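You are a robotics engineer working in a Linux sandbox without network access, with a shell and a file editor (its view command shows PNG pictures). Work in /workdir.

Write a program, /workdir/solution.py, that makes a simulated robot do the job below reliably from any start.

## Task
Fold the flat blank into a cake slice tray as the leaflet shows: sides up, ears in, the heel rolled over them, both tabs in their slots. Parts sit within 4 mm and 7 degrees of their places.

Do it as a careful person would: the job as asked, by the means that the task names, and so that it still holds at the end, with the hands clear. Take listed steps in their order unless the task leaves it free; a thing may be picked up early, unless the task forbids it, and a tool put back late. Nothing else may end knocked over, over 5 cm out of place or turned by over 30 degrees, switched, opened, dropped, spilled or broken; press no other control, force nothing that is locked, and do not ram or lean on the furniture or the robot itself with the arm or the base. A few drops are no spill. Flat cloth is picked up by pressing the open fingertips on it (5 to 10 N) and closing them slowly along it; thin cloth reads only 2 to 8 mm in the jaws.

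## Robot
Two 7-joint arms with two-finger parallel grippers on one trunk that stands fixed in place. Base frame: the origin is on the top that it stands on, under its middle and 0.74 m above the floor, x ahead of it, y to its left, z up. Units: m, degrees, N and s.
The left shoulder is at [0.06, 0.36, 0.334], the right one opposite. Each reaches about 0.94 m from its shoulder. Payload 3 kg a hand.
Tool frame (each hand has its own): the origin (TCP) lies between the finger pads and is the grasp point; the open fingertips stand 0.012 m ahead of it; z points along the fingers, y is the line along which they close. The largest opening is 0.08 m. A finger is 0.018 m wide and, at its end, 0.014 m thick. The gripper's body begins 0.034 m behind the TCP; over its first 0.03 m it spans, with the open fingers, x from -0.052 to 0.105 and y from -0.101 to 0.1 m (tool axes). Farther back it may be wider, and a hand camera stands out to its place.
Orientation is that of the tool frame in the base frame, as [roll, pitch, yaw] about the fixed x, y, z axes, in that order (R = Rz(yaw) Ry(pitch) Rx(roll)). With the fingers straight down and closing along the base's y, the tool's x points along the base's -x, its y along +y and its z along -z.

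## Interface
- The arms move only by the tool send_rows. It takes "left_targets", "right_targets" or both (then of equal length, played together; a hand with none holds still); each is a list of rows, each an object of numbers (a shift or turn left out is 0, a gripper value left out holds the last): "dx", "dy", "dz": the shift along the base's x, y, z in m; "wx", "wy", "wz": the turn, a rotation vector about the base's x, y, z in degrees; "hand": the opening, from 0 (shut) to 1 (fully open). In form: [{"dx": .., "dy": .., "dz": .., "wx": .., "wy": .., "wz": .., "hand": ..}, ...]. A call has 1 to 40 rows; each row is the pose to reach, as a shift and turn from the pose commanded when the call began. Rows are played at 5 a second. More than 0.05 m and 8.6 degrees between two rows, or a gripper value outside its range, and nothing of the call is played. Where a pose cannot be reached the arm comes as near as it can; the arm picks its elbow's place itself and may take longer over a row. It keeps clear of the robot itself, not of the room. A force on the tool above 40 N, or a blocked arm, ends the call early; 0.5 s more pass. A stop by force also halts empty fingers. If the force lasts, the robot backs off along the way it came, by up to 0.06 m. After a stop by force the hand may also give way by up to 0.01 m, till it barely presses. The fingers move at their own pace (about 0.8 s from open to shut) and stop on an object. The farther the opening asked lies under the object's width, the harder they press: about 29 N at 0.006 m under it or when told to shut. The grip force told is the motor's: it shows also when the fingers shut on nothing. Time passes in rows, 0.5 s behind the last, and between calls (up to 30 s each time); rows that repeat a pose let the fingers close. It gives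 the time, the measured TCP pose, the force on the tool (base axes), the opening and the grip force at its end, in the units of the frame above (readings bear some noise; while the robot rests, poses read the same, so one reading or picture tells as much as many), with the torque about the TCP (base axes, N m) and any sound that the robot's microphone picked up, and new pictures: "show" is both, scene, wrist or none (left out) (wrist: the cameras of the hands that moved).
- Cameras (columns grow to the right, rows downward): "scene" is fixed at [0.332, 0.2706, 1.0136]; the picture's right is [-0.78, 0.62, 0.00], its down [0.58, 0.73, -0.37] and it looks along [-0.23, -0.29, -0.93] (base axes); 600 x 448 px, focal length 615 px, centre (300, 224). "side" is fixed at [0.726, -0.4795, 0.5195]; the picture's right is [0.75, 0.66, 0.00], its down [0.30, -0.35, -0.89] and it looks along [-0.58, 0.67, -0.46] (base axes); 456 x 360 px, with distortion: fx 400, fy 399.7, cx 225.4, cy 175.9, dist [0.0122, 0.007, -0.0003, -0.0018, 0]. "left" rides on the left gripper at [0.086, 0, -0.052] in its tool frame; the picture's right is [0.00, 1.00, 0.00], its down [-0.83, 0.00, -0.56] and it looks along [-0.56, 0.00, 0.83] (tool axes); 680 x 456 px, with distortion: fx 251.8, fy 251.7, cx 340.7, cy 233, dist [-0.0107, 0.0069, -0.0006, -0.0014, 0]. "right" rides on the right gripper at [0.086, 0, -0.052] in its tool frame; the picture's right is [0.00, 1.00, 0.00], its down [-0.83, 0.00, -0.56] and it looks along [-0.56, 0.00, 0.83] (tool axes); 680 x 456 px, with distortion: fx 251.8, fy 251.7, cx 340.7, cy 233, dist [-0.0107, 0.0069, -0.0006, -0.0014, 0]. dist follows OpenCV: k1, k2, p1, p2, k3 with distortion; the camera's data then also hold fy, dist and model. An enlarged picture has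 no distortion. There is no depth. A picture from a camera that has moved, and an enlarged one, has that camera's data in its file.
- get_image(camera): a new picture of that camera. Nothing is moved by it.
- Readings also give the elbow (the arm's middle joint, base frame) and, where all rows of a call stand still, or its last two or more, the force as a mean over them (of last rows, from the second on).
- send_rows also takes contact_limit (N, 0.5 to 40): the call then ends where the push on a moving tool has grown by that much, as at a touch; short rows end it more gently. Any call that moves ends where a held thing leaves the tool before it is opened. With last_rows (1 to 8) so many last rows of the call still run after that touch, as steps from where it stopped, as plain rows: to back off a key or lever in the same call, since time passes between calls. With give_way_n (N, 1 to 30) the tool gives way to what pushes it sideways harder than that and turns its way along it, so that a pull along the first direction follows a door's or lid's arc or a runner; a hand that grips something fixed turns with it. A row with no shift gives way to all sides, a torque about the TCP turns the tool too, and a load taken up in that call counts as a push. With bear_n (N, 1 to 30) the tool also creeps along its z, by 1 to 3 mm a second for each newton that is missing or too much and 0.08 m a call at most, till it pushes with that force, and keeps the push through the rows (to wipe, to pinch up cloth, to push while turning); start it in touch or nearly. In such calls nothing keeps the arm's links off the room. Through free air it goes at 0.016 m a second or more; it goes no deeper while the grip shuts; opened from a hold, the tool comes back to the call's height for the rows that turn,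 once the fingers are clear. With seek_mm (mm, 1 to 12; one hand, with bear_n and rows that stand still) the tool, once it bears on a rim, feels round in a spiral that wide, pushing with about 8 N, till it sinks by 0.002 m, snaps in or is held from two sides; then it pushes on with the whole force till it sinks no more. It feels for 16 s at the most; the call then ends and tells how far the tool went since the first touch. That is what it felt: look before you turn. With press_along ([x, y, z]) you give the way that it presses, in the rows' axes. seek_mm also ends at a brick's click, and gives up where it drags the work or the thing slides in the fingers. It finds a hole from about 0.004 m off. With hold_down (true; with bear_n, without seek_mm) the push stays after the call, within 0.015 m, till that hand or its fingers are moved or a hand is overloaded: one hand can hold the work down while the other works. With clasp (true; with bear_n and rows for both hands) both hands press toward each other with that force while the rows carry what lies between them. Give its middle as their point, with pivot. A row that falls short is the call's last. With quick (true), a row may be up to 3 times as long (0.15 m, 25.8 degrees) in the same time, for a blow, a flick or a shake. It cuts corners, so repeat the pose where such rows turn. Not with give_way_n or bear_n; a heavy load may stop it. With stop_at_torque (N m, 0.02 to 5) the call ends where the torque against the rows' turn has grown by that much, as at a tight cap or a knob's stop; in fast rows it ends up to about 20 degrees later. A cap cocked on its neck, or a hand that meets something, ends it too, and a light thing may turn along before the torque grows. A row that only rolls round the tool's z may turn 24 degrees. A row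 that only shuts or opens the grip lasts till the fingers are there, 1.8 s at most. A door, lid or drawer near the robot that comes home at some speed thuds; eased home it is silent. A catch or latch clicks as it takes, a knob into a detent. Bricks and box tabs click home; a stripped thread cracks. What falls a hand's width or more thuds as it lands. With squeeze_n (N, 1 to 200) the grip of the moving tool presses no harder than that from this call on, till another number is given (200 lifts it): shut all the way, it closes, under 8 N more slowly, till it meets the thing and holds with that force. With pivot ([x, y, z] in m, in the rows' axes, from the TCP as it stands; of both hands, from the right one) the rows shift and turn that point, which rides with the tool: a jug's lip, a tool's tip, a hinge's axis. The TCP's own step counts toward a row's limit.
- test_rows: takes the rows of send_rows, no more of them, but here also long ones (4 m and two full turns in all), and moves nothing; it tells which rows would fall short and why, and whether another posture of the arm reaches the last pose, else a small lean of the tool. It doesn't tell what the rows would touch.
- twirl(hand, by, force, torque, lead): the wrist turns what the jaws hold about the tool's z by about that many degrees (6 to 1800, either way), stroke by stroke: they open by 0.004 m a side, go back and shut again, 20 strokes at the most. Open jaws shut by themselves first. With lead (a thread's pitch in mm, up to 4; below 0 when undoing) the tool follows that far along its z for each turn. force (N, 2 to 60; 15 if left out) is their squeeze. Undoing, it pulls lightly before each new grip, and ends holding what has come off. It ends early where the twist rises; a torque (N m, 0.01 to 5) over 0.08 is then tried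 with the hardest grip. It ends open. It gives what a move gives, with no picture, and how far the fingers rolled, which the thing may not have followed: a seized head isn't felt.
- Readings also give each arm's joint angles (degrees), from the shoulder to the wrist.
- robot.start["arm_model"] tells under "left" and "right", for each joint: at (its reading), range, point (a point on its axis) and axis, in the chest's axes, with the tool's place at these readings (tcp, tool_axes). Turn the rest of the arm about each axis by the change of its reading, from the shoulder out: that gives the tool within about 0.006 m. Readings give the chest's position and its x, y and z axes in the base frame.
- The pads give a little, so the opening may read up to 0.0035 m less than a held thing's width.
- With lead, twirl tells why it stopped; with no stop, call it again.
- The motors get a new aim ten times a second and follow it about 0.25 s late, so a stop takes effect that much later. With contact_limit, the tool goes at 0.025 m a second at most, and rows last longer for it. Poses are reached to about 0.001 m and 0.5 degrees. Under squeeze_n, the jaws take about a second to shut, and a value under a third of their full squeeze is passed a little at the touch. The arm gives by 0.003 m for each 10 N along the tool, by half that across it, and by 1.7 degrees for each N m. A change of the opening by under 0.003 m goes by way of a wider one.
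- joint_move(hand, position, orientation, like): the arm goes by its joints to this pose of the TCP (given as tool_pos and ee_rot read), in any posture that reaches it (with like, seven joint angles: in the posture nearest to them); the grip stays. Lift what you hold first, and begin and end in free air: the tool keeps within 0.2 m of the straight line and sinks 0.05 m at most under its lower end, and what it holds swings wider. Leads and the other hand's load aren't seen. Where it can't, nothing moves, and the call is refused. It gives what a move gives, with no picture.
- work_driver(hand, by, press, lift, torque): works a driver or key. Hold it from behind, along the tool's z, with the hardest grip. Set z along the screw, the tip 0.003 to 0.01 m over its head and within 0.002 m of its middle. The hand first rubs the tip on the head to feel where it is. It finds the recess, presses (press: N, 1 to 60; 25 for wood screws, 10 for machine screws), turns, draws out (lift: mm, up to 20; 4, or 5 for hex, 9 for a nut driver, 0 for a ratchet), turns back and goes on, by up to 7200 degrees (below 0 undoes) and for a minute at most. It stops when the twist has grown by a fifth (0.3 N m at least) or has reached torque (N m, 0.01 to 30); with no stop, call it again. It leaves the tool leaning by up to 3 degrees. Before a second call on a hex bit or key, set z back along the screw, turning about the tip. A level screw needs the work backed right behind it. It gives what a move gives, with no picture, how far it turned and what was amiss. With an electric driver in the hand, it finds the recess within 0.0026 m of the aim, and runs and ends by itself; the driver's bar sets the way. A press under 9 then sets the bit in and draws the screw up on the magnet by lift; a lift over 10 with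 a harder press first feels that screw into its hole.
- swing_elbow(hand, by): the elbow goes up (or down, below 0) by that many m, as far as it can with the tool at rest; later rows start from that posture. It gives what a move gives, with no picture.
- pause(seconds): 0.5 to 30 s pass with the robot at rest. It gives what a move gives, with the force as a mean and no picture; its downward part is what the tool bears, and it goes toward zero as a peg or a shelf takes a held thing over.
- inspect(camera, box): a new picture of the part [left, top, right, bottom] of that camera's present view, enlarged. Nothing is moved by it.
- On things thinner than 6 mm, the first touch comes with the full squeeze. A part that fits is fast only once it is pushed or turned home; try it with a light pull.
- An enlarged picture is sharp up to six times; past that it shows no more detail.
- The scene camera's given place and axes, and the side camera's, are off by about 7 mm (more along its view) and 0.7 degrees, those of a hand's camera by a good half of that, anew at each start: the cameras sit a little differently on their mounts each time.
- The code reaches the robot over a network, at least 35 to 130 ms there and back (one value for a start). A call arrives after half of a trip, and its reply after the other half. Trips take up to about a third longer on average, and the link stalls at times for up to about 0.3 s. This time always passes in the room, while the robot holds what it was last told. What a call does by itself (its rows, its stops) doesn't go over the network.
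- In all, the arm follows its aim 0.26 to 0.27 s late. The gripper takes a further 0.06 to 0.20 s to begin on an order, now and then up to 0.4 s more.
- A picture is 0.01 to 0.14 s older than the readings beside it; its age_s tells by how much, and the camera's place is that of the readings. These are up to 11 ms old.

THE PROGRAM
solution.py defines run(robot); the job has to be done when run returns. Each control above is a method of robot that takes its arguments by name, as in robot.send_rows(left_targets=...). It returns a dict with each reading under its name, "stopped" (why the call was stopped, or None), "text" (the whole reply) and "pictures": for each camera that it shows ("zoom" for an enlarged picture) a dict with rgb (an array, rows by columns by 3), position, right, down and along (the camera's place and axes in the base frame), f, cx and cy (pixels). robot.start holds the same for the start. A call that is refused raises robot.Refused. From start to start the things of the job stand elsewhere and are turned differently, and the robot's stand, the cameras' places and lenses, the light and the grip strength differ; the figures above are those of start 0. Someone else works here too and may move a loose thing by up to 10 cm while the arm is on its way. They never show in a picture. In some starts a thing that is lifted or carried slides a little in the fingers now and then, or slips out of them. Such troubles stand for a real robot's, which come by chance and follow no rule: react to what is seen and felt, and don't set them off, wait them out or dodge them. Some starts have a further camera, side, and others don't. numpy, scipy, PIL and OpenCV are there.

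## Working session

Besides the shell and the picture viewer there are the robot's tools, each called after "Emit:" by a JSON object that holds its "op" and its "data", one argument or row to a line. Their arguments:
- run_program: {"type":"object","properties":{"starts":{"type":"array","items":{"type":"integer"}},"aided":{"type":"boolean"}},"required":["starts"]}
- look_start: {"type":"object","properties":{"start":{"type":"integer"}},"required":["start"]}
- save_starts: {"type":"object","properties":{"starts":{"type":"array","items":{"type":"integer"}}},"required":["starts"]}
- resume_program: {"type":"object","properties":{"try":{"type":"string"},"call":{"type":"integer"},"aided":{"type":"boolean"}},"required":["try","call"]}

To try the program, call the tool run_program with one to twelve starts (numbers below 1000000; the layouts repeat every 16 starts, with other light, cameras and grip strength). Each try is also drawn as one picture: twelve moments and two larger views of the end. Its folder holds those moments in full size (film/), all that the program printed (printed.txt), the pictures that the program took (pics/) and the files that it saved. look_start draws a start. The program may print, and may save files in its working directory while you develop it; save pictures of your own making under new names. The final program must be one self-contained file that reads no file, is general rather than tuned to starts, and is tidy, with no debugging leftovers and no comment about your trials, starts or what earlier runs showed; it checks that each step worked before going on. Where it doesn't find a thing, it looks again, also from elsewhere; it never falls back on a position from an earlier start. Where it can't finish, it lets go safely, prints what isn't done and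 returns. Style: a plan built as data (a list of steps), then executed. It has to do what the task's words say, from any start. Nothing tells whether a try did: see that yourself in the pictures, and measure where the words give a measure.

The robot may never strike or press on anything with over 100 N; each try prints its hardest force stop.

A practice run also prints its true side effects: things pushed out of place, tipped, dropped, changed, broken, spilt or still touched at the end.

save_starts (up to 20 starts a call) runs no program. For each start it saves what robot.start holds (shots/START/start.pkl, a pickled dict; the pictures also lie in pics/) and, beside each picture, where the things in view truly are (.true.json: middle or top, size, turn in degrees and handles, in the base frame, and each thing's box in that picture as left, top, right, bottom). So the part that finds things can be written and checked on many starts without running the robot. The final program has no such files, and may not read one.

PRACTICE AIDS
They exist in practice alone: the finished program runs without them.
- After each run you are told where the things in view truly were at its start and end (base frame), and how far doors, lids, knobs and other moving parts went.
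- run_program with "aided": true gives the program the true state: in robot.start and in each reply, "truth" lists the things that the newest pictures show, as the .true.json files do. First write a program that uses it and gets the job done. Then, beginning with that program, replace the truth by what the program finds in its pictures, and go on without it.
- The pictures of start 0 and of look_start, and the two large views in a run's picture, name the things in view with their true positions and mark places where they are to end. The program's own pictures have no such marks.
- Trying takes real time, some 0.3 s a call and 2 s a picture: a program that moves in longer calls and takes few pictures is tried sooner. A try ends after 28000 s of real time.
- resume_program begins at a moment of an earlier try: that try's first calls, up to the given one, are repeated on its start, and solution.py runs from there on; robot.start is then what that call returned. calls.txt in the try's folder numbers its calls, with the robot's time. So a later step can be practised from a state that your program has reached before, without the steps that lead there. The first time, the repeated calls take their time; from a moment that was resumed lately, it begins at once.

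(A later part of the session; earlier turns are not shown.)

```bash
cd /workdir; ls; wc -l src/*.py; cat src/h_job.py
```

```text
__pycache__
dev
log.txt
pics
runs
shots
solution.py
src
start0
view
  104 src/a_geometry.py
  190 src/b_arm.py
   88 src/c_card.py
  191 src/d_vision.py
  103 src/e_hands.py
  214 src/f_plan.py
  155 src/g_rig.py
  588 src/h_job.py
 1633 total

# ---------------------------------------------------------------- the job

PLACE = [.01, .01, 4]                               # how far the card's place may be off before a look
SIDES, EARS, FLAP_FOLDS = slice(0, 2), slice(2, 4), slice(4, 7)
KNOWN = 1e-3                                        # the doubt of a fold that has not been touched
CLEAR = .75                                         # the score of a sight that leaves no doubt
TABS = 2
SPRUNG = 57                                         # the angle that a creased side springs back to
FLAP_SHAPES = (0, 0, 0), (0, 14, 6), (10, 30, 7), (19, 47, 7), (32, 43, 8), (44, 50, 8), (50, 60, 42), (90, 90, 90)


class Job:
    def __init__(self, robot):
        self.rig = Rig(robot)
        self.room = Room(self.rig.arms)
        self.card = Card([.2, 0, 0])
        self.loose = np.full(7, KNOWN)              # how far each fold may be off before a look
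        self.at_work = slice(0, 0), ()              # the folds that are being made, and the angles that they may be left at
        self.gripping = None                        # the hand that pinches the sides at the tip
        self.setup = None
        self.clearest = .55                         # the score that a sight of the leaflet has to beat

    # ------------------------------------------------------------ moving the arms

    def postures(self):
        return {hand: self.rig.joints(hand) for hand in HANDS}

    def travel(self, hand, q):
        self.let_go(hand)
        self.rig.travel(self.room, self.card, hand, q)

    def send(self, hand, q):
        """Takes an arm to a posture; the other arm is parked first if there is no way past it."""
        try:
            self.travel(hand, q)
        except NoWay:
            self.travel(OTHER[hand], self.rig.arms[OTHER[hand]].parked)
            self.travel(hand, q)

    def park(self, hand):
        self.send(hand, self.rig.arms[hand].parked)

    def make_room(self, hand, track):
        other = OTHER[hand]
        if apart(self.rig.arms[hand].spheres(track), self.rig.arms[other].spheres(self.rig.joints(other))).min() < .035:
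            self.park(other)

    def take_up(self, hand, track):
        """Takes the arm to the first posture of a track; the other arm makes room for the whole track if it has to."""
        self.let_go(hand)
        self.make_room(hand, track)
        self.send(hand, track[0])

    def overlook(self, hand, height, earlier):
        """Takes a hand to where its camera sees the whole card, and notes that pose, which is unlike the earlier ones."""
        middle, now = moved(self.card.frame, Roads.MIDDLE[None])[0], self.rig.joints(hand)
        ahead, aside, bearing = grid(np.arange(-.03, .19, .035), np.arange(-.16, .17, .04), np.arange(0, 360, 30)).T
        frames = flat(0 * bearing + middle[0], middle[1], bearing) @ flat(ahead, aside, 0)
        owner, track, ease = tracks(self.room, hand, frames, [fingers(0, 0, height, 0)])
        if not len(owner):
            raise Trouble(f'the {hand} hand cannot get over the card')
        on_the_way = self.room.clear(self.rig.arms[hand].spheres(np.linspace(now, track[:, 0], 6)[1:]), hand).min(axis=0)
        value = 2 * ease + np.clip(on_the_way, -.01, .05) - .004 * np.abs(track[:, 0] - now) @ [1, 1, 1, 1, 1, 1, .2]
        value -= (.05 if earlier else .15) * np.hypot(ahead - .03, aside)[owner]
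        for T in earlier:
            value += 1.5e-4 * np.minimum(np.abs((bearing[owner] - yaw_of(T) + 180) % 360 - 180), 90)
            value += .12 * np.minimum(np.linalg.norm((frames[owner] - T)[:, :2, 3], axis=1), .16)
        self.take_up(hand, track[value.argmax()])
        earlier.append(self.rig.pose(hand))

    # ------------------------------------------------------------ looking

    def fixed_views(self):
        return [self.rig.view(camera) for camera in self.rig.mounts if camera not in HANDS]

    def measure(self, views, place=None, widely=False):
        """Fits the card to the views, widely also from other angles of the folds at work, and takes the best that they bear out.

        The first view is that of the hand that works next; the others may shift a little to agree with it.
        """
        best, (which, others) = (0,), self.at_work
        for angles in (None, *others) if widely else (None,):
            card, loose = Card(self.card.state[:3] if place is None else place, self.card.folds), self.loose.copy()
            if angles is not None:
                card.folds[which], loose[which] = angles, 12
            seen = views[:1] + [view.adrift() for view in views[1:]]
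            card, doubt, length, patches = fit(seen, card, np.r_[PLACE, loose], [view.mount for view in seen[1:]], (.001, .15))
            astray = stray(seen, card)
            value = patches * (1 - 10 * astray) + 10 * (angles is None)
            if value > best[0] and length > .1 and max(doubt[:3] / [.0015, .0015, .6]) < 1 and astray < .05:
                best = value, card, np.minimum(loose, np.maximum(doubt[3:] * 4, 2))
        if len(best) > 1:
            self.card, self.loose = best[1:]
        return len(best) > 1

    def seek(self, views):
        place, score = find_card(views, self.card)
        if score > .45:
            self.card.state[:3] = place
        return score > .45

    def sight(self, views, widely):
        """Measures the card where it is believed to be, else nearby, else wherever one of the views shows it."""
        if self.measure(views, widely=widely) or self.measure(views[:1], widely=True):
            return True
        return any(self.measure([view], find_card([view], self.card, nearby)[0], True) for nearby in (True, False) for view in views)

    def look(self, *hands, widely=False):
        if not self.sight([self.rig.view(hand) for hand in hands], widely):
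            raise Trouble('the card is not where it was')

    def look_around(self):
        """Finds the card wherever it lies: with the hands where they are, then with the fixed cameras and from elsewhere."""
        views, earlier = [self.rig.view(hand) for hand in HANDS], []
        for eye in HANDS * 2:
            if self.sight(views, True):
                return
            self.park(OTHER[eye])
            self.seek(self.fixed_views())
            self.overlook(eye, .19, earlier)
            views = [self.rig.view(eye)]
        if not self.sight(views, True):
            raise Trouble('the card is not to be seen')

    def watch_leaflet(self, views, least=0):
        """Notes where the leaflet stands; once that is known, only a clearer sight of it counts, nearby but at least so far off."""
        leaflet, score = find_leaflet(views)
        if score > self.clearest and (self.room.leaflet is None or least <= distance(leaflet, self.room.leaflet)[0] < .13):
            half, depth = Room.LEAFLET[:2]
            self.room.leaflet, self.clearest = leaflet, min(score, CLEAR)
            self.room.note_on_table(moved(leaflet, np.array([[depth, half, 0], [depth, -half, 0]])))
        return self.room.leaflet is not None

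    def scout(self):
        """Looks beside the arms: where the green top lies bare, they may go farther out. True if that gains room."""
        before = list(self.room.sides)
        for i, hand in enumerate(HANDS):
            self.park(hand)
            band = grid(np.arange(.26, .5, .01), np.arange(Room.SIDE, Room.WIDE + .03, .01) * (1, -1)[i], [0])
            if np.mean(self.rig.view(hand).green_at(band) > .8) > .97:
                self.room.sides[i] = Room.WIDE
        return self.room.sides != before

    def survey(self):
        """Finds the leaflet and the blank, from the fixed cameras and, failing that, from high over the table."""
        rig = self.rig
        for hand in HANDS:
            if rig.pose(hand)[2, 3] > HIGH + .05:
                rig.lift(hand, .32)
        views = self.fixed_views()
        for lookout in [(hand, facing) for facing in (180, 0) for hand in HANDS] + [None]:
            if self.watch_leaflet(views) & self.seek(views) or lookout is None:
                break
            hand, facing = lookout
            self.park(OTHER[hand])
            owner, track, ease = tracks(self.room, hand, flat(*grid([.2, .26], [-.06, 0, .06], [facing]).T), [fingers(0, 0, .31, 0)])
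            self.take_up(hand, track[(ease - .002 * np.abs(track[:, 0] - rig.joints(hand)).sum(axis=1)).argmax()])
            views = self.fixed_views() + [rig.view(hand)]
        if not self.seek(views):
            raise Trouble('the blank is not to be seen')
        if self.room.leaflet is None:
            raise Trouble('the leaflet is not to be seen, so the arms cannot keep clear of it')

    def calibrate(self):
        """Looks at the flat blank from three sides with each hand, and so finds how all the cameras really sit."""
        rig, views = self.rig, []
        for hand in HANDS:
            earlier = []
            for height in (.19, .12, .15):
                self.overlook(hand, height, earlier)
                views.append(rig.view(hand))
                if len(views) == 1:
                    self.seek(views)
        self.seek(views)
        fixed = self.fixed_views()
        mounts = list(rig.mounts.values())
        for mount in mounts:
            mount[:] = 0
        self.card = fit(views + fixed, self.card, np.r_[PLACE, self.loose], mounts, (.004, .4), (20, 12, 7, 3, 2, 2))[0]
        if max(stray([view], self.card) for view in views) > .03:
            self.survey()
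            raise Trouble('the blank did not lie still')
        self.watch_leaflet(views + fixed)
        self.clearest = CLEAR                       # from here on the arms hide parts of it
        self.room.note_on_table(moved(self.card.frame, self.card.dots()[:, :3]))

    # ------------------------------------------------------------ moving the card

    def pinch(self, hand):
        self.rig.jaws(hand, 0, squeeze_n=11)
        self.expect(SIDES, 90, 3)
        if not .009 < self.rig.gap(hand) < .026:
            raise Trouble(f'the sides are not between the fingers (gap {self.rig.gap(hand):.3f} m)')

    def grip(self, hand):
        """Pinches the sides upright at the tip, from the hover over the entry, or anew if the card has slid in the fingers."""
        rig = self.rig
        off = np.linalg.inv(self.card.frame @ TIP_GRIP) @ rig.pose(hand)
        if self.gripping == hand and np.any(np.abs([*off[:2, 3], yaw_of(off)]) > [.0045, .006, 5]):
            self.let_go(hand)
            self.look(hand, OTHER[hand])
        if self.gripping != hand:
            rig.go(hand, *self.card.frame @ TIP_WAY.poses[:2], gap=OPEN)
            self.gripping = hand
            rig.go(hand, self.card.frame @ TIP_GRIP, step=.008)
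            self.pinch(hand)

    def pin(self, force):
        """Lays the tip hand on the top edges of the sides and presses; what it bears by friction alone would fade."""
        for _ in range(8):
            self.rig.press(self.gripping, force)
            if self.rig.pose(self.gripping)[2, 3] < RESTING + TIP:
                return
            self.rig.call('pause', seconds=1.5)
        raise Trouble('the tip hand does not come to rest on the sides')

    def let_go(self, hand):
        """Takes a hand off the card. The sides spring out against the open fingers, so these back off the tip first."""
        rig = self.rig
        if self.setup and hand == self.setup.heel and self.setup.ways is HEEL_WAYS:
            rig.lift(hand, HIGH)
        if self.gripping == hand:
            rig.unload(hand)
            rig.jaws(hand, OPEN, squeeze_n=200)
            if rig.clicks < TABS:
                self.expect(SIDES, SPRUNG, 15)
                if self.card.folds[EARS].min() > 95:
                    self.expect(EARS, 88, 10)
            rig.lift(hand, .0195)
            rig.toward(hand, rig.pose(hand) @ np.linalg.inv(TIP_GRIP) @ TIP_ENTRY)
            self.gripping = None
        rig.lift(hand)

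    def reach(self, hand, q, way, frames, approach):
        """How far along the frames the arm can take the card from each posture q, and leave it: track, frames passed, ease."""
        poses, n = np.array([*approach, *frames @ way.poses[-1]]), len(approach)
        tracks, eases = follow(self.room, hand, q, np.broadcast_to(poses, (len(q), *poses.shape)))
        for track, ease in zip(tracks, eases):
            passed = np.flatnonzero(ease[n:] > 0)
            leaving = frames[passed, None] @ np.array(dense(way.poses, .02)[-2::-1])
            passed = passed[follow(self.room, hand, track[n + passed], leaving)[1][:, -1] > 0]
            if passed.any():
                yield track[:n + passed[-1] + 1], frames[:passed[-1] + 1], ease[n + passed[-1]]

    def leg(self, frames, ways):
        """The hand and the handle that best take the card on along the frames: hand, way, track and the frames passed, or None."""
        best = None
        for hand, way in itertools.product(HANDS, ways):
            arm, now, approach = self.rig.arms[hand], self.rig.joints(hand), frames[0] @ np.array(dense(way.poses, .04)[:-1])
            q = np.r_[arm.postures(approach[:1])[1], arm.solve(now[None], approach[0], 12)[0]]
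            within = np.cumprod([distance(T, frames[0])[1] < way.swing for T in frames]).sum()
            for track, passed, ease in self.reach(hand, q, way, frames[:within], approach):
                value = (1 - way.flaw) * len(passed) / len(frames) + 15 * ease - .02 * np.abs(track[0] - now).sum()
                if not best or value > best[0]:
                    best = value, hand, way, track, passed
        return best and best[1:]

    def slide(self, hand, frames, **options):
        """Moves the hand that has hold of the card, so that the card goes through the frames."""
        grasp = np.linalg.inv(self.card.frame) @ self.rig.pose(hand)
        try:
            self.rig.go(hand, *frames[1:] @ grasp, **options)
        finally:
            self.card.put(self.rig.pose(hand) @ np.linalg.inv(grasp))

    def drag(self, hand, way, frames):
        """Presses the open fingers on the flap and slides the card through the frames."""
        rig = self.rig
        rig.go(hand, *(self.card.frame @ shifted(way.poses[-1], z * Z) for z in (.03, .002)), gap=OPEN)
        rig.press(hand, 9)
        with suppress(Stopped):
            self.slide(hand, frames, step=.004, turn=2)
        rig.lift(hand)
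        self.look(hand)

    def carry(self, hand, frames):
        """Slides the tray through the frames by its tip; if it slides in the fingers, they let go and look."""
        self.rig.unload(hand)
        gap = self.rig.gap(hand)
        self.slide(hand, frames, step=.012, turn=3, carrying=True)
        if abs(self.rig.gap(hand) - gap) > .002:
            self.let_go(hand)
            self.look(hand)

    def move_on(self, routes, handles):
        """Takes the card some way along the first route that it can go, by the hand that holds it or else by the best handle."""
        rig = self.rig
        for frames in routes:
            hand = self.gripping
            for track, passed, _ in self.reach(hand, rig.joints(hand)[None], TIP_WAY, frames, []) if hand else ():
                self.make_room(hand, track)
                if self.gripping:
                    self.carry(hand, passed)
                return
            leg = self.leg(frames, handles)
            if leg:
                break
        else:
            raise Trouble('no hand can move the card from where it lies')
        hand, way, track, frames = leg
        self.let_go(OTHER[hand])
        self.make_room(hand, track)
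        if self.gripping or np.abs(track[0] - rig.joints(hand)).max() > .3:
            self.take_up(hand, track)
        self.look(hand)
        if distance(self.card.frame, frames[0])[0] > .01:
            return
        if way is TIP_WAY:
            self.grip(hand)
            self.carry(hand, frames)
        else:
            self.drag(hand, way, frames)

    def handles(self):
        """The ways in which a hand can take hold of the card, folded as it is."""
        (left, right), flap = self.card.folds[SIDES], self.card.folds[FLAP_FOLDS].sum()
        usable = [([TIP_WAY], min(left, right) > 45), (ON_FLAP, flap < 13), (ON_CREASE, max(left, right) < 10),
                  (ON_SIDE[1], left < 10), (ON_SIDE[-1], right < 10)]
        return [way for ways, there in usable if there for way in ways]

    def best_place(self, ways, following, roads):
        """The best setup that the card can be brought to; where that is cramped, the hands look for more room first."""
        frames, costs = np.r_[self.card.frame[None], roads.frames], np.r_[0, .003 + .012 * roads.costs(self.card.frame)[0]]
        goal = best_setup(self.room, self.card, ways, following, frames, costs, self.postures())
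        if (not goal or goal.ease < .006) and self.scout():
            goal = best_setup(self.room, self.card, ways, following, frames, costs, self.postures())
        return goal

    def bring(self, ways, following):
        """Moves the card to a place where both hands can work along these ways, and gives the setup there."""
        def here():
            return best_setup(self.room, self.card, ways, following, self.card.frame[None], np.zeros(1), self.postures(), self.gripping)

        setup, handles = here(), self.handles()
        if setup and setup.merit >= (.012 if following else .007):
            return setup
        roads = Roads(self.room, self.card, [way.poses[-1] for way in handles])
        goal = self.best_place(ways, following, roads)
        setup = here()
        for near in np.linspace(.002, .018, 40) if goal else ():
            if setup and (setup.merit > goal.merit - .003 or roads.way_length(self.card.frame, goal.frame) < near):
                break
            self.move_on(roads.routes(self.card.frame, goal.frame), handles)
            setup = here()
        if not setup:
            raise Trouble('the card does not get to a place where both hands can work')
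        return setup

    def arrange(self, ways, following):
        """Has the card and both arms ready for these ways; a tip hand that is already in its place keeps its grip."""
        self.watch_leaflet(self.fixed_views(), .02)
        setup = self.bring(ways, following)
        keeps = np.array_equal(setup.postures[setup.tip], self.rig.joints(setup.tip))
        self.let_go(setup.heel)
        if keeps:
            self.travel(setup.heel, setup.postures[setup.heel])
        else:
            self.take_up(setup.tip, setup.postures[setup.tip][None])
            self.send(setup.heel, setup.postures[setup.heel])
            self.travel(setup.tip, setup.postures[setup.tip])
        self.look(setup.heel, setup.tip)
        if max(np.divide(distance(self.card.frame, setup.frame), [.012, 6])) > 1:
            raise Trouble('the card is not where the hands expect it')
        self.setup = setup

    # ------------------------------------------------------------ folding

    def expect(self, which, angles, loose):
        self.card.folds[which], self.loose[which] = angles, loose

    def take_stations(self, ways, following=None):
        """Has both hands ready for these ways, the heel hand hovering, and the card freshly measured."""
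        if not self.setup or self.setup.ways is not ways:
            self.arrange(ways, following)
        return self.setup.tip, self.setup.heel, self.setup.facing

    def hover(self):
        """Takes the heel hand up and back to where its way begins, and measures the card."""
        setup, start = self.setup, self.card.frame @ self.setup.way.poses[0]
        self.rig.lift(setup.heel, start[2, 3] - TIP)
        self.rig.go(setup.heel, start)
        self.look(setup.heel, setup.tip, widely=True)

    def pick_up_edge(self, hand, crease, facing, width, radius):
        """Lifts a flat panel by the friction of a finger's back on its edge, far enough to stay up a little."""
        rig, inward = self.rig, crease[:3, 0]
        start = crease @ knuckle(facing, -width - .005, .075)
        rig.go(hand, start, gap=0)
        rig.skim(hand, start)
        rig.touch(hand, inward, 4.5, .012)
        for first, last, lean in ((0, 26, 0), (26, 54, 33)):
            t, here = np.radians(np.linspace(first, last, 23)), rig.pose(hand)
            arc = radius * (np.outer(np.cos(t[0]) - np.cos(t), inward) + np.outer(np.sin(t) - np.sin(t[0]), Z))
            way = inward * np.cos(np.radians(lean)) - Z * np.sin(np.radians(lean))
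            rig.play(hand, [shifted(here, d) for d in arc[1:]], bear_n=4.5, press_along=way.tolist())
        rig.nudge(hand, -inward * .012 + Z * .004, step=.004)
        rig.go(hand, crease @ knuckle(facing, -width - .008, .05), step=.008)

    def fold_side(self, k):
        """Creases a side past upright, so that it stays up."""
        rig, i = self.rig, (1 - k) // 2
        tip, heel, _ = self.take_stations(SIDE_WAYS[k], SIDE_WAYS[-1] if k == 1 else None)
        self.at_work = i, (0, 20, 40, SPRUNG)
        over, hold = self.card.frame @ self.setup.way.poses
        rig.go(heel, over, shifted(hold, .002 * Z), gap=OPEN)
        rig.press(heel, 24)
        rig.go(tip, self.card.frame @ side_crease(k) @ knuckle(90 * k, -WALL - .005, HOVER), gap=0)
        self.look(tip, heel)
        for _ in range(3):
            if distance(self.card.frame @ self.setup.way.poses[-1], hold)[0] > .008:
                raise Trouble('the blank has moved')
            if self.card.folds[i] < 14:
                self.expect(i, 18, 15)
                self.pick_up_edge(tip, self.card.frame @ side_crease(k), 90 * k, WALL, WALL)
                self.look(tip, heel, widely=True)
        if self.card.folds[i] < 14:
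            raise Trouble('the side did not come up')
        crease, t = self.card.frame @ side_crease(k), np.radians(np.linspace(self.card.folds[i], 70, 8))
        edge = WALL * np.c_[-np.cos(t), np.sin(t)]
        way = np.r_[edge - np.c_[np.full(8, .001), np.linspace(min(.013, edge[0, 1] - .003), .008, 8)], [[0, .047], [.012, .045], [.02, .042]]]
        rig.go(tip, crease @ knuckle(90 * k, way[0, 0] - .005, way[0, 1]), step=.01)
        self.expect(i, 40, 25)
        rig.go(tip, *(crease @ knuckle(90 * k, u, z) for u, z in way), step=.003)
        rig.go(tip, *(crease @ knuckle(90 * k, u, z) for u, z in ((0, .047), (-.045, .05), (-.05, HOVER))), step=.01)
        self.expect(i, SPRUNG, 15)
        self.hover()
        if self.card.folds[i] < 45:
            raise Trouble('the side does not stay up')

    def fold_ear(self, k):
        """With the sides held upright, turns an ear in till it nearly lies on its side, so that it stays across the heel."""
        rig, i = self.rig, 2 + (1 - k) // 2
        tip, heel, facing = self.take_stations(EARS_WAYS, HEEL_WAYS)
        self.at_work = i, (0, 30, 60, 90)
        self.grip(tip)
        self.pin(20)
        self.look(heel, tip)
        sweep = [self.card.frame @ T for T in ear_sweep(k, facing, np.arange(-15, 172, 6))]
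        rig.go(heel, raised(sweep[0], .08), sweep[0], gap=OPEN)
        self.expect(i, 50, 40)
        rig.go(heel, *sweep[1:], *sweep[-3:14:-2])
        self.expect(i, 90, 10)
        self.hover()
        if self.card.folds[i] < 80:
            raise Trouble('the ear does not stay in')

    def raise_heel(self):
        """Swings the flap up over the ears; the sides lean out meanwhile, or the ears would bar the heel wall."""
        rig = self.rig
        tip, heel, facing = self.take_stations(HEEL_WAYS)
        self.at_work = FLAP_FOLDS, FLAP_SHAPES
        self.grip(tip)
        rig.unload(tip)
        rig.jaws(tip, .044)
        rig.nudge(tip, .003 * Z)                    # the least friction on their top edges would keep the sides upright
        self.expect(SIDES, 68, 10)
        rig.press(tip, 15)
        self.look(heel, tip, widely=self.card.folds[FLAP_FOLDS].sum() > 13)
        for _ in range(3):
            if self.card.folds[FLAP_FOLDS].sum() < 13:
                self.expect(FLAP_FOLDS, (0, 12, 6), (2, 10, 4))
                self.pick_up_edge(heel, self.card.frame @ pose(TAB * Y), facing, FLAP, .065)
                self.look(heel, tip, widely=True)
        if self.card.folds[FLAP_FOLDS].sum() < 13:
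            raise Trouble('the flap did not come up')
        if self.card.folds[SIDES].max() > 80:
            raise Trouble('the sides do not lean out')
        rig.go(heel, *(self.card.frame @ knuckle(facing, -.13, z, v=TAB) for z in (.05, .007)), gap=0, step=.015)
        self.expect(FLAP_FOLDS, (25, 35, 8), (25, 20, 8))
        rig.trace(heel, self.card.frame, facing, RAISE_HEEL)
        self.expect(FLAP_FOLDS, (65, 76, 19), (8, 8, 5))
        rig.nudge(tip, .013 * Z)
        self.pinch(tip)
        rig.jaws(tip, rig.gap(tip) + .0033)         # sides that lean in at all would bar the inner wall
        self.pin(18)
        self.expect(slice(0, 4), (88, 88, 106, 106), 3)
        self.look(heel, tip, widely=True)
        if self.card.folds[4] < 50:
            raise Trouble('the heel wall has not come up')

    def roll_heel(self):
        """Folds the inner wall down over the ears, and ends with the fingers astride the heel."""
        rig, heel, facing = self.rig, self.setup.heel, self.setup.facing
        rig.go(heel, self.card.frame @ knuckle(facing, *ROLL_HEEL[0]), step=.003)
        rig.trace(heel, self.card.frame, facing, ROLL_HEEL)
        self.expect(FLAP_FOLDS, (90, 104, 57), (2, 5, 8))

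    def close_heel(self):
        """Pinches the inner wall flat. Its tabs ride on the floor, so it has to rise a little: the hand rocks it up."""
        rig, heel = self.rig, self.setup.heel
        rocking = [self.card.frame @ heel_pinch(self.setup.facing, lean) for lean in (-3, -3, -3, -1.5, 0, 1.5, 3, 4, 2, 0, -1.5, -3)]
        rig.go(heel, self.card.frame @ heel_pinch(self.setup.facing, -3, .004), step=.01)
        for squeeze in (16, 16, 16, 22, 30):
            rig.play(heel, rocking, 0, jolts=1, squeeze_n=squeeze)
            if rig.gap(heel) < .0075:
                break
        if not .003 < rig.gap(heel) < .009:
            raise Trouble(f'the inner wall does not lie against the heel wall (gap {rig.gap(heel):.4f} m)')
        rig.jaws(heel, .03, squeeze_n=200)
        self.expect(FLAP_FOLDS, 90, 4)

    def set_tabs(self):
        """Brings the tabs over their slots and presses on the top of the heel till both have clicked home."""
        rig, heel = self.rig, self.setup.heel
        top = self.card.frame @ fingers(.0025, 0, WALL + .004, self.setup.facing)
        for _ in range(3):
            self.close_heel()
            rig.lift(heel, .075)
            rig.go(heel, shifted(top, .008 * Z), gap=0)
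            rig.go(heel, top)
            for force in (9, 16):
                rig.press(heel, force, .008)
                if rig.clicks >= TABS:
                    return self.expect(slice(0, 7), FOLDED, 4)
            rig.lift(heel, .075)
            rig.jaws(heel, .04)
        raise Trouble('the tabs do not click')

    def release(self):
        for hand in sorted(HANDS, key=lambda hand: hand == self.gripping):
            self.let_go(hand)
        for hand in HANDS:
            self.rig.lift(hand, HIGH)
        self.look_around()

    def verify(self):
        if np.max(FOLDED - self.card.folds) > 12:
            raise Trouble('the tray springs open')

    def retire(self):
        for hand in HANDS:
            self.park(hand)

    def recover(self, trouble):
        """After trouble: both hands off the card, and the card measured anew."""
        if isinstance(trouble, Trouble) and trouble.balked:
            arm = self.rig.arms[trouble.balked[0]]
            arm.balked = np.vstack([arm.balked, trouble.balked[1]])
        self.withdraw()
        self.setup = None
        if self.room.leaflet is not None:
            self.look_around()

    def withdraw(self):
        for hand in sorted(HANDS, key=lambda hand: hand == self.gripping):
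            try:
                self.let_go(hand)
            except Trouble as trouble:
                print('letting go:', trouble)


# What is done, by which method with which arguments, and how many steps to go back after trouble.
PLAN = [('find the blank and the leaflet', Job.survey, (), 0),
        ('measure the blank and the cameras', Job.calibrate, (), 0),
        ('fold the left side up', Job.fold_side, (1,), 0),
        ('fold the right side up', Job.fold_side, (-1,), 0),
        ('turn the left ear in', Job.fold_ear, (1,), 0),
        ('turn the right ear in', Job.fold_ear, (-1,), 0),
        ('raise the heel wall', Job.raise_heel, (), 0),
        ('roll the heel over the ears', Job.roll_heel, (), 1),
        ('press the tabs into their slots', Job.set_tabs, (), 2),
        ('take the hands off', Job.release, (), 0),
        ('see that the tray holds', Job.verify, (), 4),
        ('put the arms away', Job.retire, (), 0)]
ATTEMPTS = 5


def run(robot):
    job, troubles, at, last = Job(robot), [0] * len(PLAN), 0, None
    while at < len(PLAN):
        name, step, arguments, back = PLAN[at]
        try:
            if last:
                job.recover(last)
            step(job, *arguments)
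            at, last = at + 1, None
        except Exception as trouble:
            print(f'{name}: {trouble}')
            troubles[at] += 1
            if troubles[at] == ATTEMPTS:
                break
            at, last = at - back, trouble
    else:
        print('the tray is folded')
        return
    job.withdraw()
    print('not done:', '; '.join(entry[0] for entry in PLAN[at:]))
```

```bash
cd /workdir; cat src/g_rig.py src/e_hands.py
```

```text
# ---------------------------------------------------------------- the robot

STIFFNESS = 3300                                    # N for each m that an arm gives along its tool


class Rig:
    """The robot's controls, in terms of poses; every move is given from the pose that was last measured."""

    def __init__(self, robot):
        self.robot, self.now = robot, dict(robot.start)
        self.arms = {hand: Arm(self.now['arm_model'][hand], np.array(self.now['chest position']), hand) for hand in HANDS}
        self.mounts = {camera: np.zeros(6) for camera in self.now['pictures']}
        self.clicks = 0

    def call(self, control, **arguments):
        try:
            reply = getattr(self.robot, control)(**arguments)
        except self.robot.Refused as refusal:
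            raise NoWay(f'{control} was refused: {refusal}') from None
        self.now.update(reply)
        self.clicks += ''.join(re.findall('heard:.*', reply['text'])).count('click')
        return reply

    def pose(self, hand):
        return pose(self.now[hand + '_tool_pos'], Rotation.from_euler('xyz', self.now[hand + '_ee_rot'], degrees=True).as_matrix())

    def joints(self, hand):
        return np.radians(self.now[hand + '_joint angles'])

    def force(self, hand):
        return np.array(self.now[hand + '_ft_force'])

    def gap(self, hand):
        return self.now[hand + '_finger_gap']

    def view(self, camera):
        return View(self.call('get_image', camera=camera)['pictures'][camera], self.mounts[camera])

    def play(self, hand, poses, gaps=None, carrying=False, jolts=0, **options):
        """One row for each pose. The rows go on where the card has only come free of the fingers, and after so many jolts."""
        gaps, first, releases = np.broadcast_to(np.nan if gaps is None else gaps, len(poses)), 0, 0 if carrying else 3
        while first < len(poses):
            here, rows = self.pose(hand), []
            for T, gap in zip(poses[first:first + 40], gaps[first:]):
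                values = [*(T - here)[:3, 3], *np.degrees(turn_between(here, T)), np.clip(gap / OPEN, 0, 1)]
                rows.append({name: float(x) for name, x in zip(('dx', 'dy', 'dz', 'wx', 'wy', 'wz', 'hand'), values) if not np.isnan(x)})
            stopped = self.call('send_rows', **{hand + '_targets': rows}, **options)['stopped'] or ''
            releases, jolts = releases - ('left the tool' in stopped), jolts - (bool(stopped) and 'left the tool' not in stopped)
            if min(releases, jolts) < 0:
                raise Stopped(f'the {hand} hand {stopped}')
            row = re.search(r'row (\d+)', stopped)
            first += max(int(row[1]) - 2, 0) if row else 40

    def go(self, hand, *poses, gap=None, step=.025, turn=6, **options):
        """Straight through the poses."""
        self.play(hand, dense([self.pose(hand), *poses], step, turn)[1:], gap, **options)
        if max(np.divide(distance(self.pose(hand), poses[-1]), [.012, 6])) > 1:
            raise Trouble(f'the {hand} hand falls short of its way', (hand, self.joints(hand)))

    def trace(self, hand, frame, facing, points):
        """Leads the knuckle slowly through points (u, z, gap, lean, v) of a frame, from the first one on."""
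        rows = np.vstack([np.linspace(a, b, int(np.max(np.abs(np.subtract(b, a)) / [.003, .003, .008, 3, .003])) + 2)[1:]
                          for a, b in zip(points, points[1:])])
        self.play(hand, [frame @ knuckle(facing, *row) for row in rows], rows[:, 2])

    def nudge(self, hand, by, **options):
        self.go(hand, shifted(self.pose(hand), by), **options)

    def jaws(self, hand, gap, **options):
        self.play(hand, [self.pose(hand)] * 5, gap, **options)

    def press(self, hand, force, farthest=.02):
        """Pushes down, in small steps, till the hand bears that force."""
        lowest = self.pose(hand)[2, 3] - farthest
        for _ in range(20):
            missing = force - self.force(hand)[2]
            if missing < 1.5:
                return
            if self.pose(hand)[2, 3] < lowest:
                break
            self.nudge(hand, -Z * min(.003, missing / 4000), jolts=1)
        raise Trouble(f'the {hand} hand finds nothing to press on')

    def unload(self, hand):
        """Takes back what the arm has given while it pressed down, so that the hand stays where it is without a load."""
        for _ in range(2):
            if self.force(hand)[2] > 2.5:
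                self.nudge(hand, Z * (self.force(hand)[2] / STIFFNESS + .0005))

    def skim(self, hand, T):
        """Lowers the fingertips to within a mm of the table, over the pose T, but not onto it: there they would judder."""
        self.go(hand, raised(T, .007))
        self.go(hand, raised(T, .0025), step=.002, jolts=1)
        for _ in range(8):
            if self.force(hand)[2] > 1.8:
                self.nudge(hand, .0006 * Z)
            elif self.pose(hand)[2, 3] > TIP + .00105:
                self.nudge(hand, -Z * max(.0005, self.pose(hand)[2, 3] - TIP - .0012), jolts=1)
        if self.pose(hand)[2, 3] > TIP + THICK:
            raise Trouble(f'the {hand} hand does not get down to the table', (hand, self.joints(hand)))

    def touch(self, hand, way, force, farthest):
        """Creeps that way till the hand pushes with about that force."""
        start, idle = self.pose(hand)[:3, 3], self.force(hand)
        for _ in range(5):
            self.play(hand, [self.pose(hand)] * 6, bear_n=force, press_along=way.tolist())
            if (self.pose(hand)[:3, 3] - start) @ way > farthest:
                break
            if (idle - self.force(hand)) @ way > force / 2:
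                return
        raise Trouble(f'the {hand} hand does not meet the edge of the card')

    def toward(self, hand, goal):
        """Goes straight to a pose, or as far toward it as the arm can."""
        arm, q, last = self.arms[hand], self.joints(hand)[None], self.pose(hand)
        for T in dense([last, goal], .01)[1:]:
            q, there = arm.solve(q, T)
            if not there[0] or arm.margin(q)[0] < min(3, arm.margin(self.joints(hand)) - .5):
                break
            last = T
        if distance(last, self.pose(hand))[0] > .003:
            self.play(hand, dense([self.pose(hand), last], .025)[1:])

    def lift(self, hand, z=HOVER):
        self.unload(hand)
        if self.pose(hand)[2, 3] < z + TIP:
            self.toward(hand, raised(self.pose(hand), z))

    def hop(self, hand, q):
        arm = self.arms[hand]
        T = arm.place(q)
        reply = self.call('joint_move', hand=hand, position=T[:3, 3].tolist(), like=np.degrees(q).tolist(),
                          orientation=Rotation.from_matrix(T[:3, :3]).as_euler('xyz', degrees=True).tolist())
        if reply['stopped']:
            raise Trouble(f'the {hand} arm {reply["stopped"]}')
        if np.abs(self.joints(hand) - q).max() > .6 or np.abs(arm.spheres(self.joints(hand)) - arm.spheres(q)).max() > .045:
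            raise NoWay(f'the {hand} arm took another posture')

    def travel(self, room, card, hand, goal):
        """Takes the arm to a posture through free air, in hops that are short enough to be nearly straight."""
        self.lift(hand)
        for attempt in range(3):
            if np.abs(self.joints(hand) - goal).max() < .08 and distance(self.pose(hand), self.arms[hand].place(goal))[0] < .004:
                return
            way = joint_route(room, card, hand, self.joints(hand), goal, self.joints(OTHER[hand]), attempt)
            try:
                for a, b in zip(way, way[1:]):
                    hops = np.abs((b - a) * [1.3, 1.3, 1.3, 1.3, 1, 1, .6]).max() * (1 + attempt) / 1.1
                    for q in np.linspace(a, b, int(hops) + 2)[1:]:
                        self.hop(hand, q)
                return
            except NoWay:
                continue
        raise NoWay(f'the {hand} arm does not get to its posture', (hand, goal))


# ---------------------------------------------------------------- where the hands go, in the blank's frame

TIP, FINGER, OPEN = .0122, .014, .08                # fingertips ahead of the TCP, a finger's thickness, widest gap
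LOW, HOVER, HIGH = .035, .09, .14                   # heights of the fingertips: over the flat card, the walls, a raised flap


def fingers(u, v, z, facing, lean=0):
    """The hand with the middle of its fingertips at (u, v, z), its camera toward facing, leaning back from +u."""
    R = rot(Y, -lean) @ rot(Z, facing) @ rot(X, 180)
    return pose(np.array([u, v, z]) - TIP * R[:, 2], R)


def knuckle(facing, u, z, gap=0, lean=0, v=0):
    """The hand, closing along u, with the outer edge of its front fingertip at (u, v, z)."""
    return fingers(*([u, v, z] - rot(Y, -lean) @ X * (gap / 2 + FINGER)), facing, lean)


def raised(T, z=HOVER):
    return shifted(T, (z + TIP - T[2, 3]) * Z)


def side_crease(k):
    """On a side's crease near the tip, x pointing across it to the floor of the tray."""
    return side_frame(k) @ flat(np.hypot(LENGTH, HALF) - .02, 0, -90 * k)


def hold_pose(k, facing, u, lean):
    """Open fingers on the floor and the heel wall, out of the way of side k and leaning away from it."""
    return pose([u, -k * .018, THICK + .009 * np.sin(np.radians(lean))], rot(X, k * lean)) @ fingers(0, 0, 0, facing, -.5)


def ear_sweep(k, facing, angles):
    """Poses in which the front finger of the open hand has turned the ear by these angles."""
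    poses = []
    for t in np.radians(180 - SLANT + np.asarray(angles)):
        along, ahead = np.array([np.cos(t), np.sin(t)]), np.array([-np.sin(t), np.cos(t)])
        u, v = [0, HALF] + .03 * along - (np.abs(ahead) @ [.006, .008] + .002) * ahead
        poses.append(fingers(u - (OPEN + FINGER) / 2, k * v, .042, facing))
    return poses


def heel_pinch(facing, lean, u=.0015):
    """The fingers astride the rolled heel, leaning about their pads."""
    return about(np.array([u, 0, .046]), Y, -lean) @ fingers(u, 0, .0335, facing)


class Way:
    """Poses that a hand goes through, from a hover on; which way it faces; and what counts against choosing it.

    Where it takes hold of the card, swing is how far it may turn the card before it looks again.
    """

    def __init__(self, poses, facing=0, flaw=0, swing=180):
        self.poses, self.facing, self.flaw, self.swing = poses, facing, flaw, swing


def drag_ways(spot, facings, flaw, swing):
    """Open fingers that stand on their edges on a flat panel; on the floor of the tray they would slip."""
    poses = [spot @ flat(0, 0, facing) @ fingers(.009 * np.sign(lean), 0, THICK + .0023, 0, lean) for facing in facings for lean in (10, -10)]
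    return [Way([raised(T, .06), T], flaw=flaw, swing=swing) for T in poses]


TIP_GRIP = fingers(.165, 0, .0195, 0)
TIP_ENTRY = fingers(.2, 0, .0195, 0)
TIP_WAY = Way([raised(TIP_ENTRY), TIP_ENTRY, TIP_GRIP])
RESTING = .0153                                     # the fingertips are lower than this when the hand lies on the upright sides
ON_CREASE = drag_ways(pose(-.011 * X), (0, 180), 0, 90)
ON_FLAP = drag_ways(pose(-.051 * X), (0, 180), .25, 45) + drag_ways(pose(-.059 * X), (90, -90), .4, 35)
ON_SIDE = {k: drag_ways(side_frame(k) @ pose([.09, k * .022, 0]), (90, -90), .4, 35) for k in (1, -1)}
TAB = .012                                          # a finger here meets one of the tabs

# Ways of the heel hand's knuckle: u, z, gap, lean, v.
RAISE_HEEL = [(-.13, .007, 0, 0, TAB), (-.122, .008, 0, 0, TAB), (-.114, .02, 0, 0, TAB), (-.104, .034, 0, 0, TAB),
              (-.092, .044, 0, 0, TAB), (-.078, .048, 0, 0, .008), (-.066, .051, 0, 0, .004), (-.056, .0625, 0, 0, 0),
              (-.042, .073, 0, 0, 0), (-.022, .081, .02, 4, 0), (0, .084, .05, 11, 0), (.022, .081, .07, 19, 0),
              (.034, .077, .07, 24, 0)]
ROLL_HEEL = [RAISE_HEEL[-1], (.038, .0747, .05, 24, 0), (.043, .069, .039, 21, 0), (.044, .058, .034, 15, 0),
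             (.04, .046, .029, 10, 0), (.034, .036, .023, 5, 0), (.028, .031, .016, 0, 0)]


def side_ways(k):
    """The ways that the tip hand and the heel hand may take while side k is creased, and the handles that are left then."""
    lifting = [side_crease(k) @ knuckle(90 * k, u, z) for u, z in ((-.065, HOVER), (-.065, 0), (.025, .04), (-.04, .08))]
    holds = [(hold_pose(k, facing, u, lean), facing, flaw) for facing in (90, -90)
             for u, lean, flaw in ((-.01, 0, 0), (-.025, 0, .002), (-.01, 14, .002))]
    holding = [Way([raised(T, z), T], facing, flaw + .004 * (z == LOW)) for T, facing, flaw in holds for z in (HOVER, LOW)]
    return [Way(lifting)], holding, ON_FLAP + (ON_SIDE[-1] if k == 1 else [TIP_WAY])


def ears_way(facing):
    left, right = (ear_sweep(k, facing, (-15, 50, 110, 166)) for k in (1, -1))
    return Way([fingers(-.06, 0, HOVER, facing), raised(left[0], .08), *left, *right[::-1], raised(right[0], .08)], facing)


def heel_way(facing):
    points = (-.136, .06), (-.136, 0), RAISE_HEEL[6], RAISE_HEEL[-1], ROLL_HEEL[3]
    return Way([fingers(-.08, 0, HIGH, facing), *(knuckle(facing, *point) for point in points), heel_pinch(facing, -3)], facing)


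SIDE_WAYS = {k: side_ways(k) for k in (1, -1)}
EARS_WAYS, HEEL_WAYS = (([TIP_WAY], [way(facing) for facing in (90, -90)], []) for way in (ears_way, heel_way))
```

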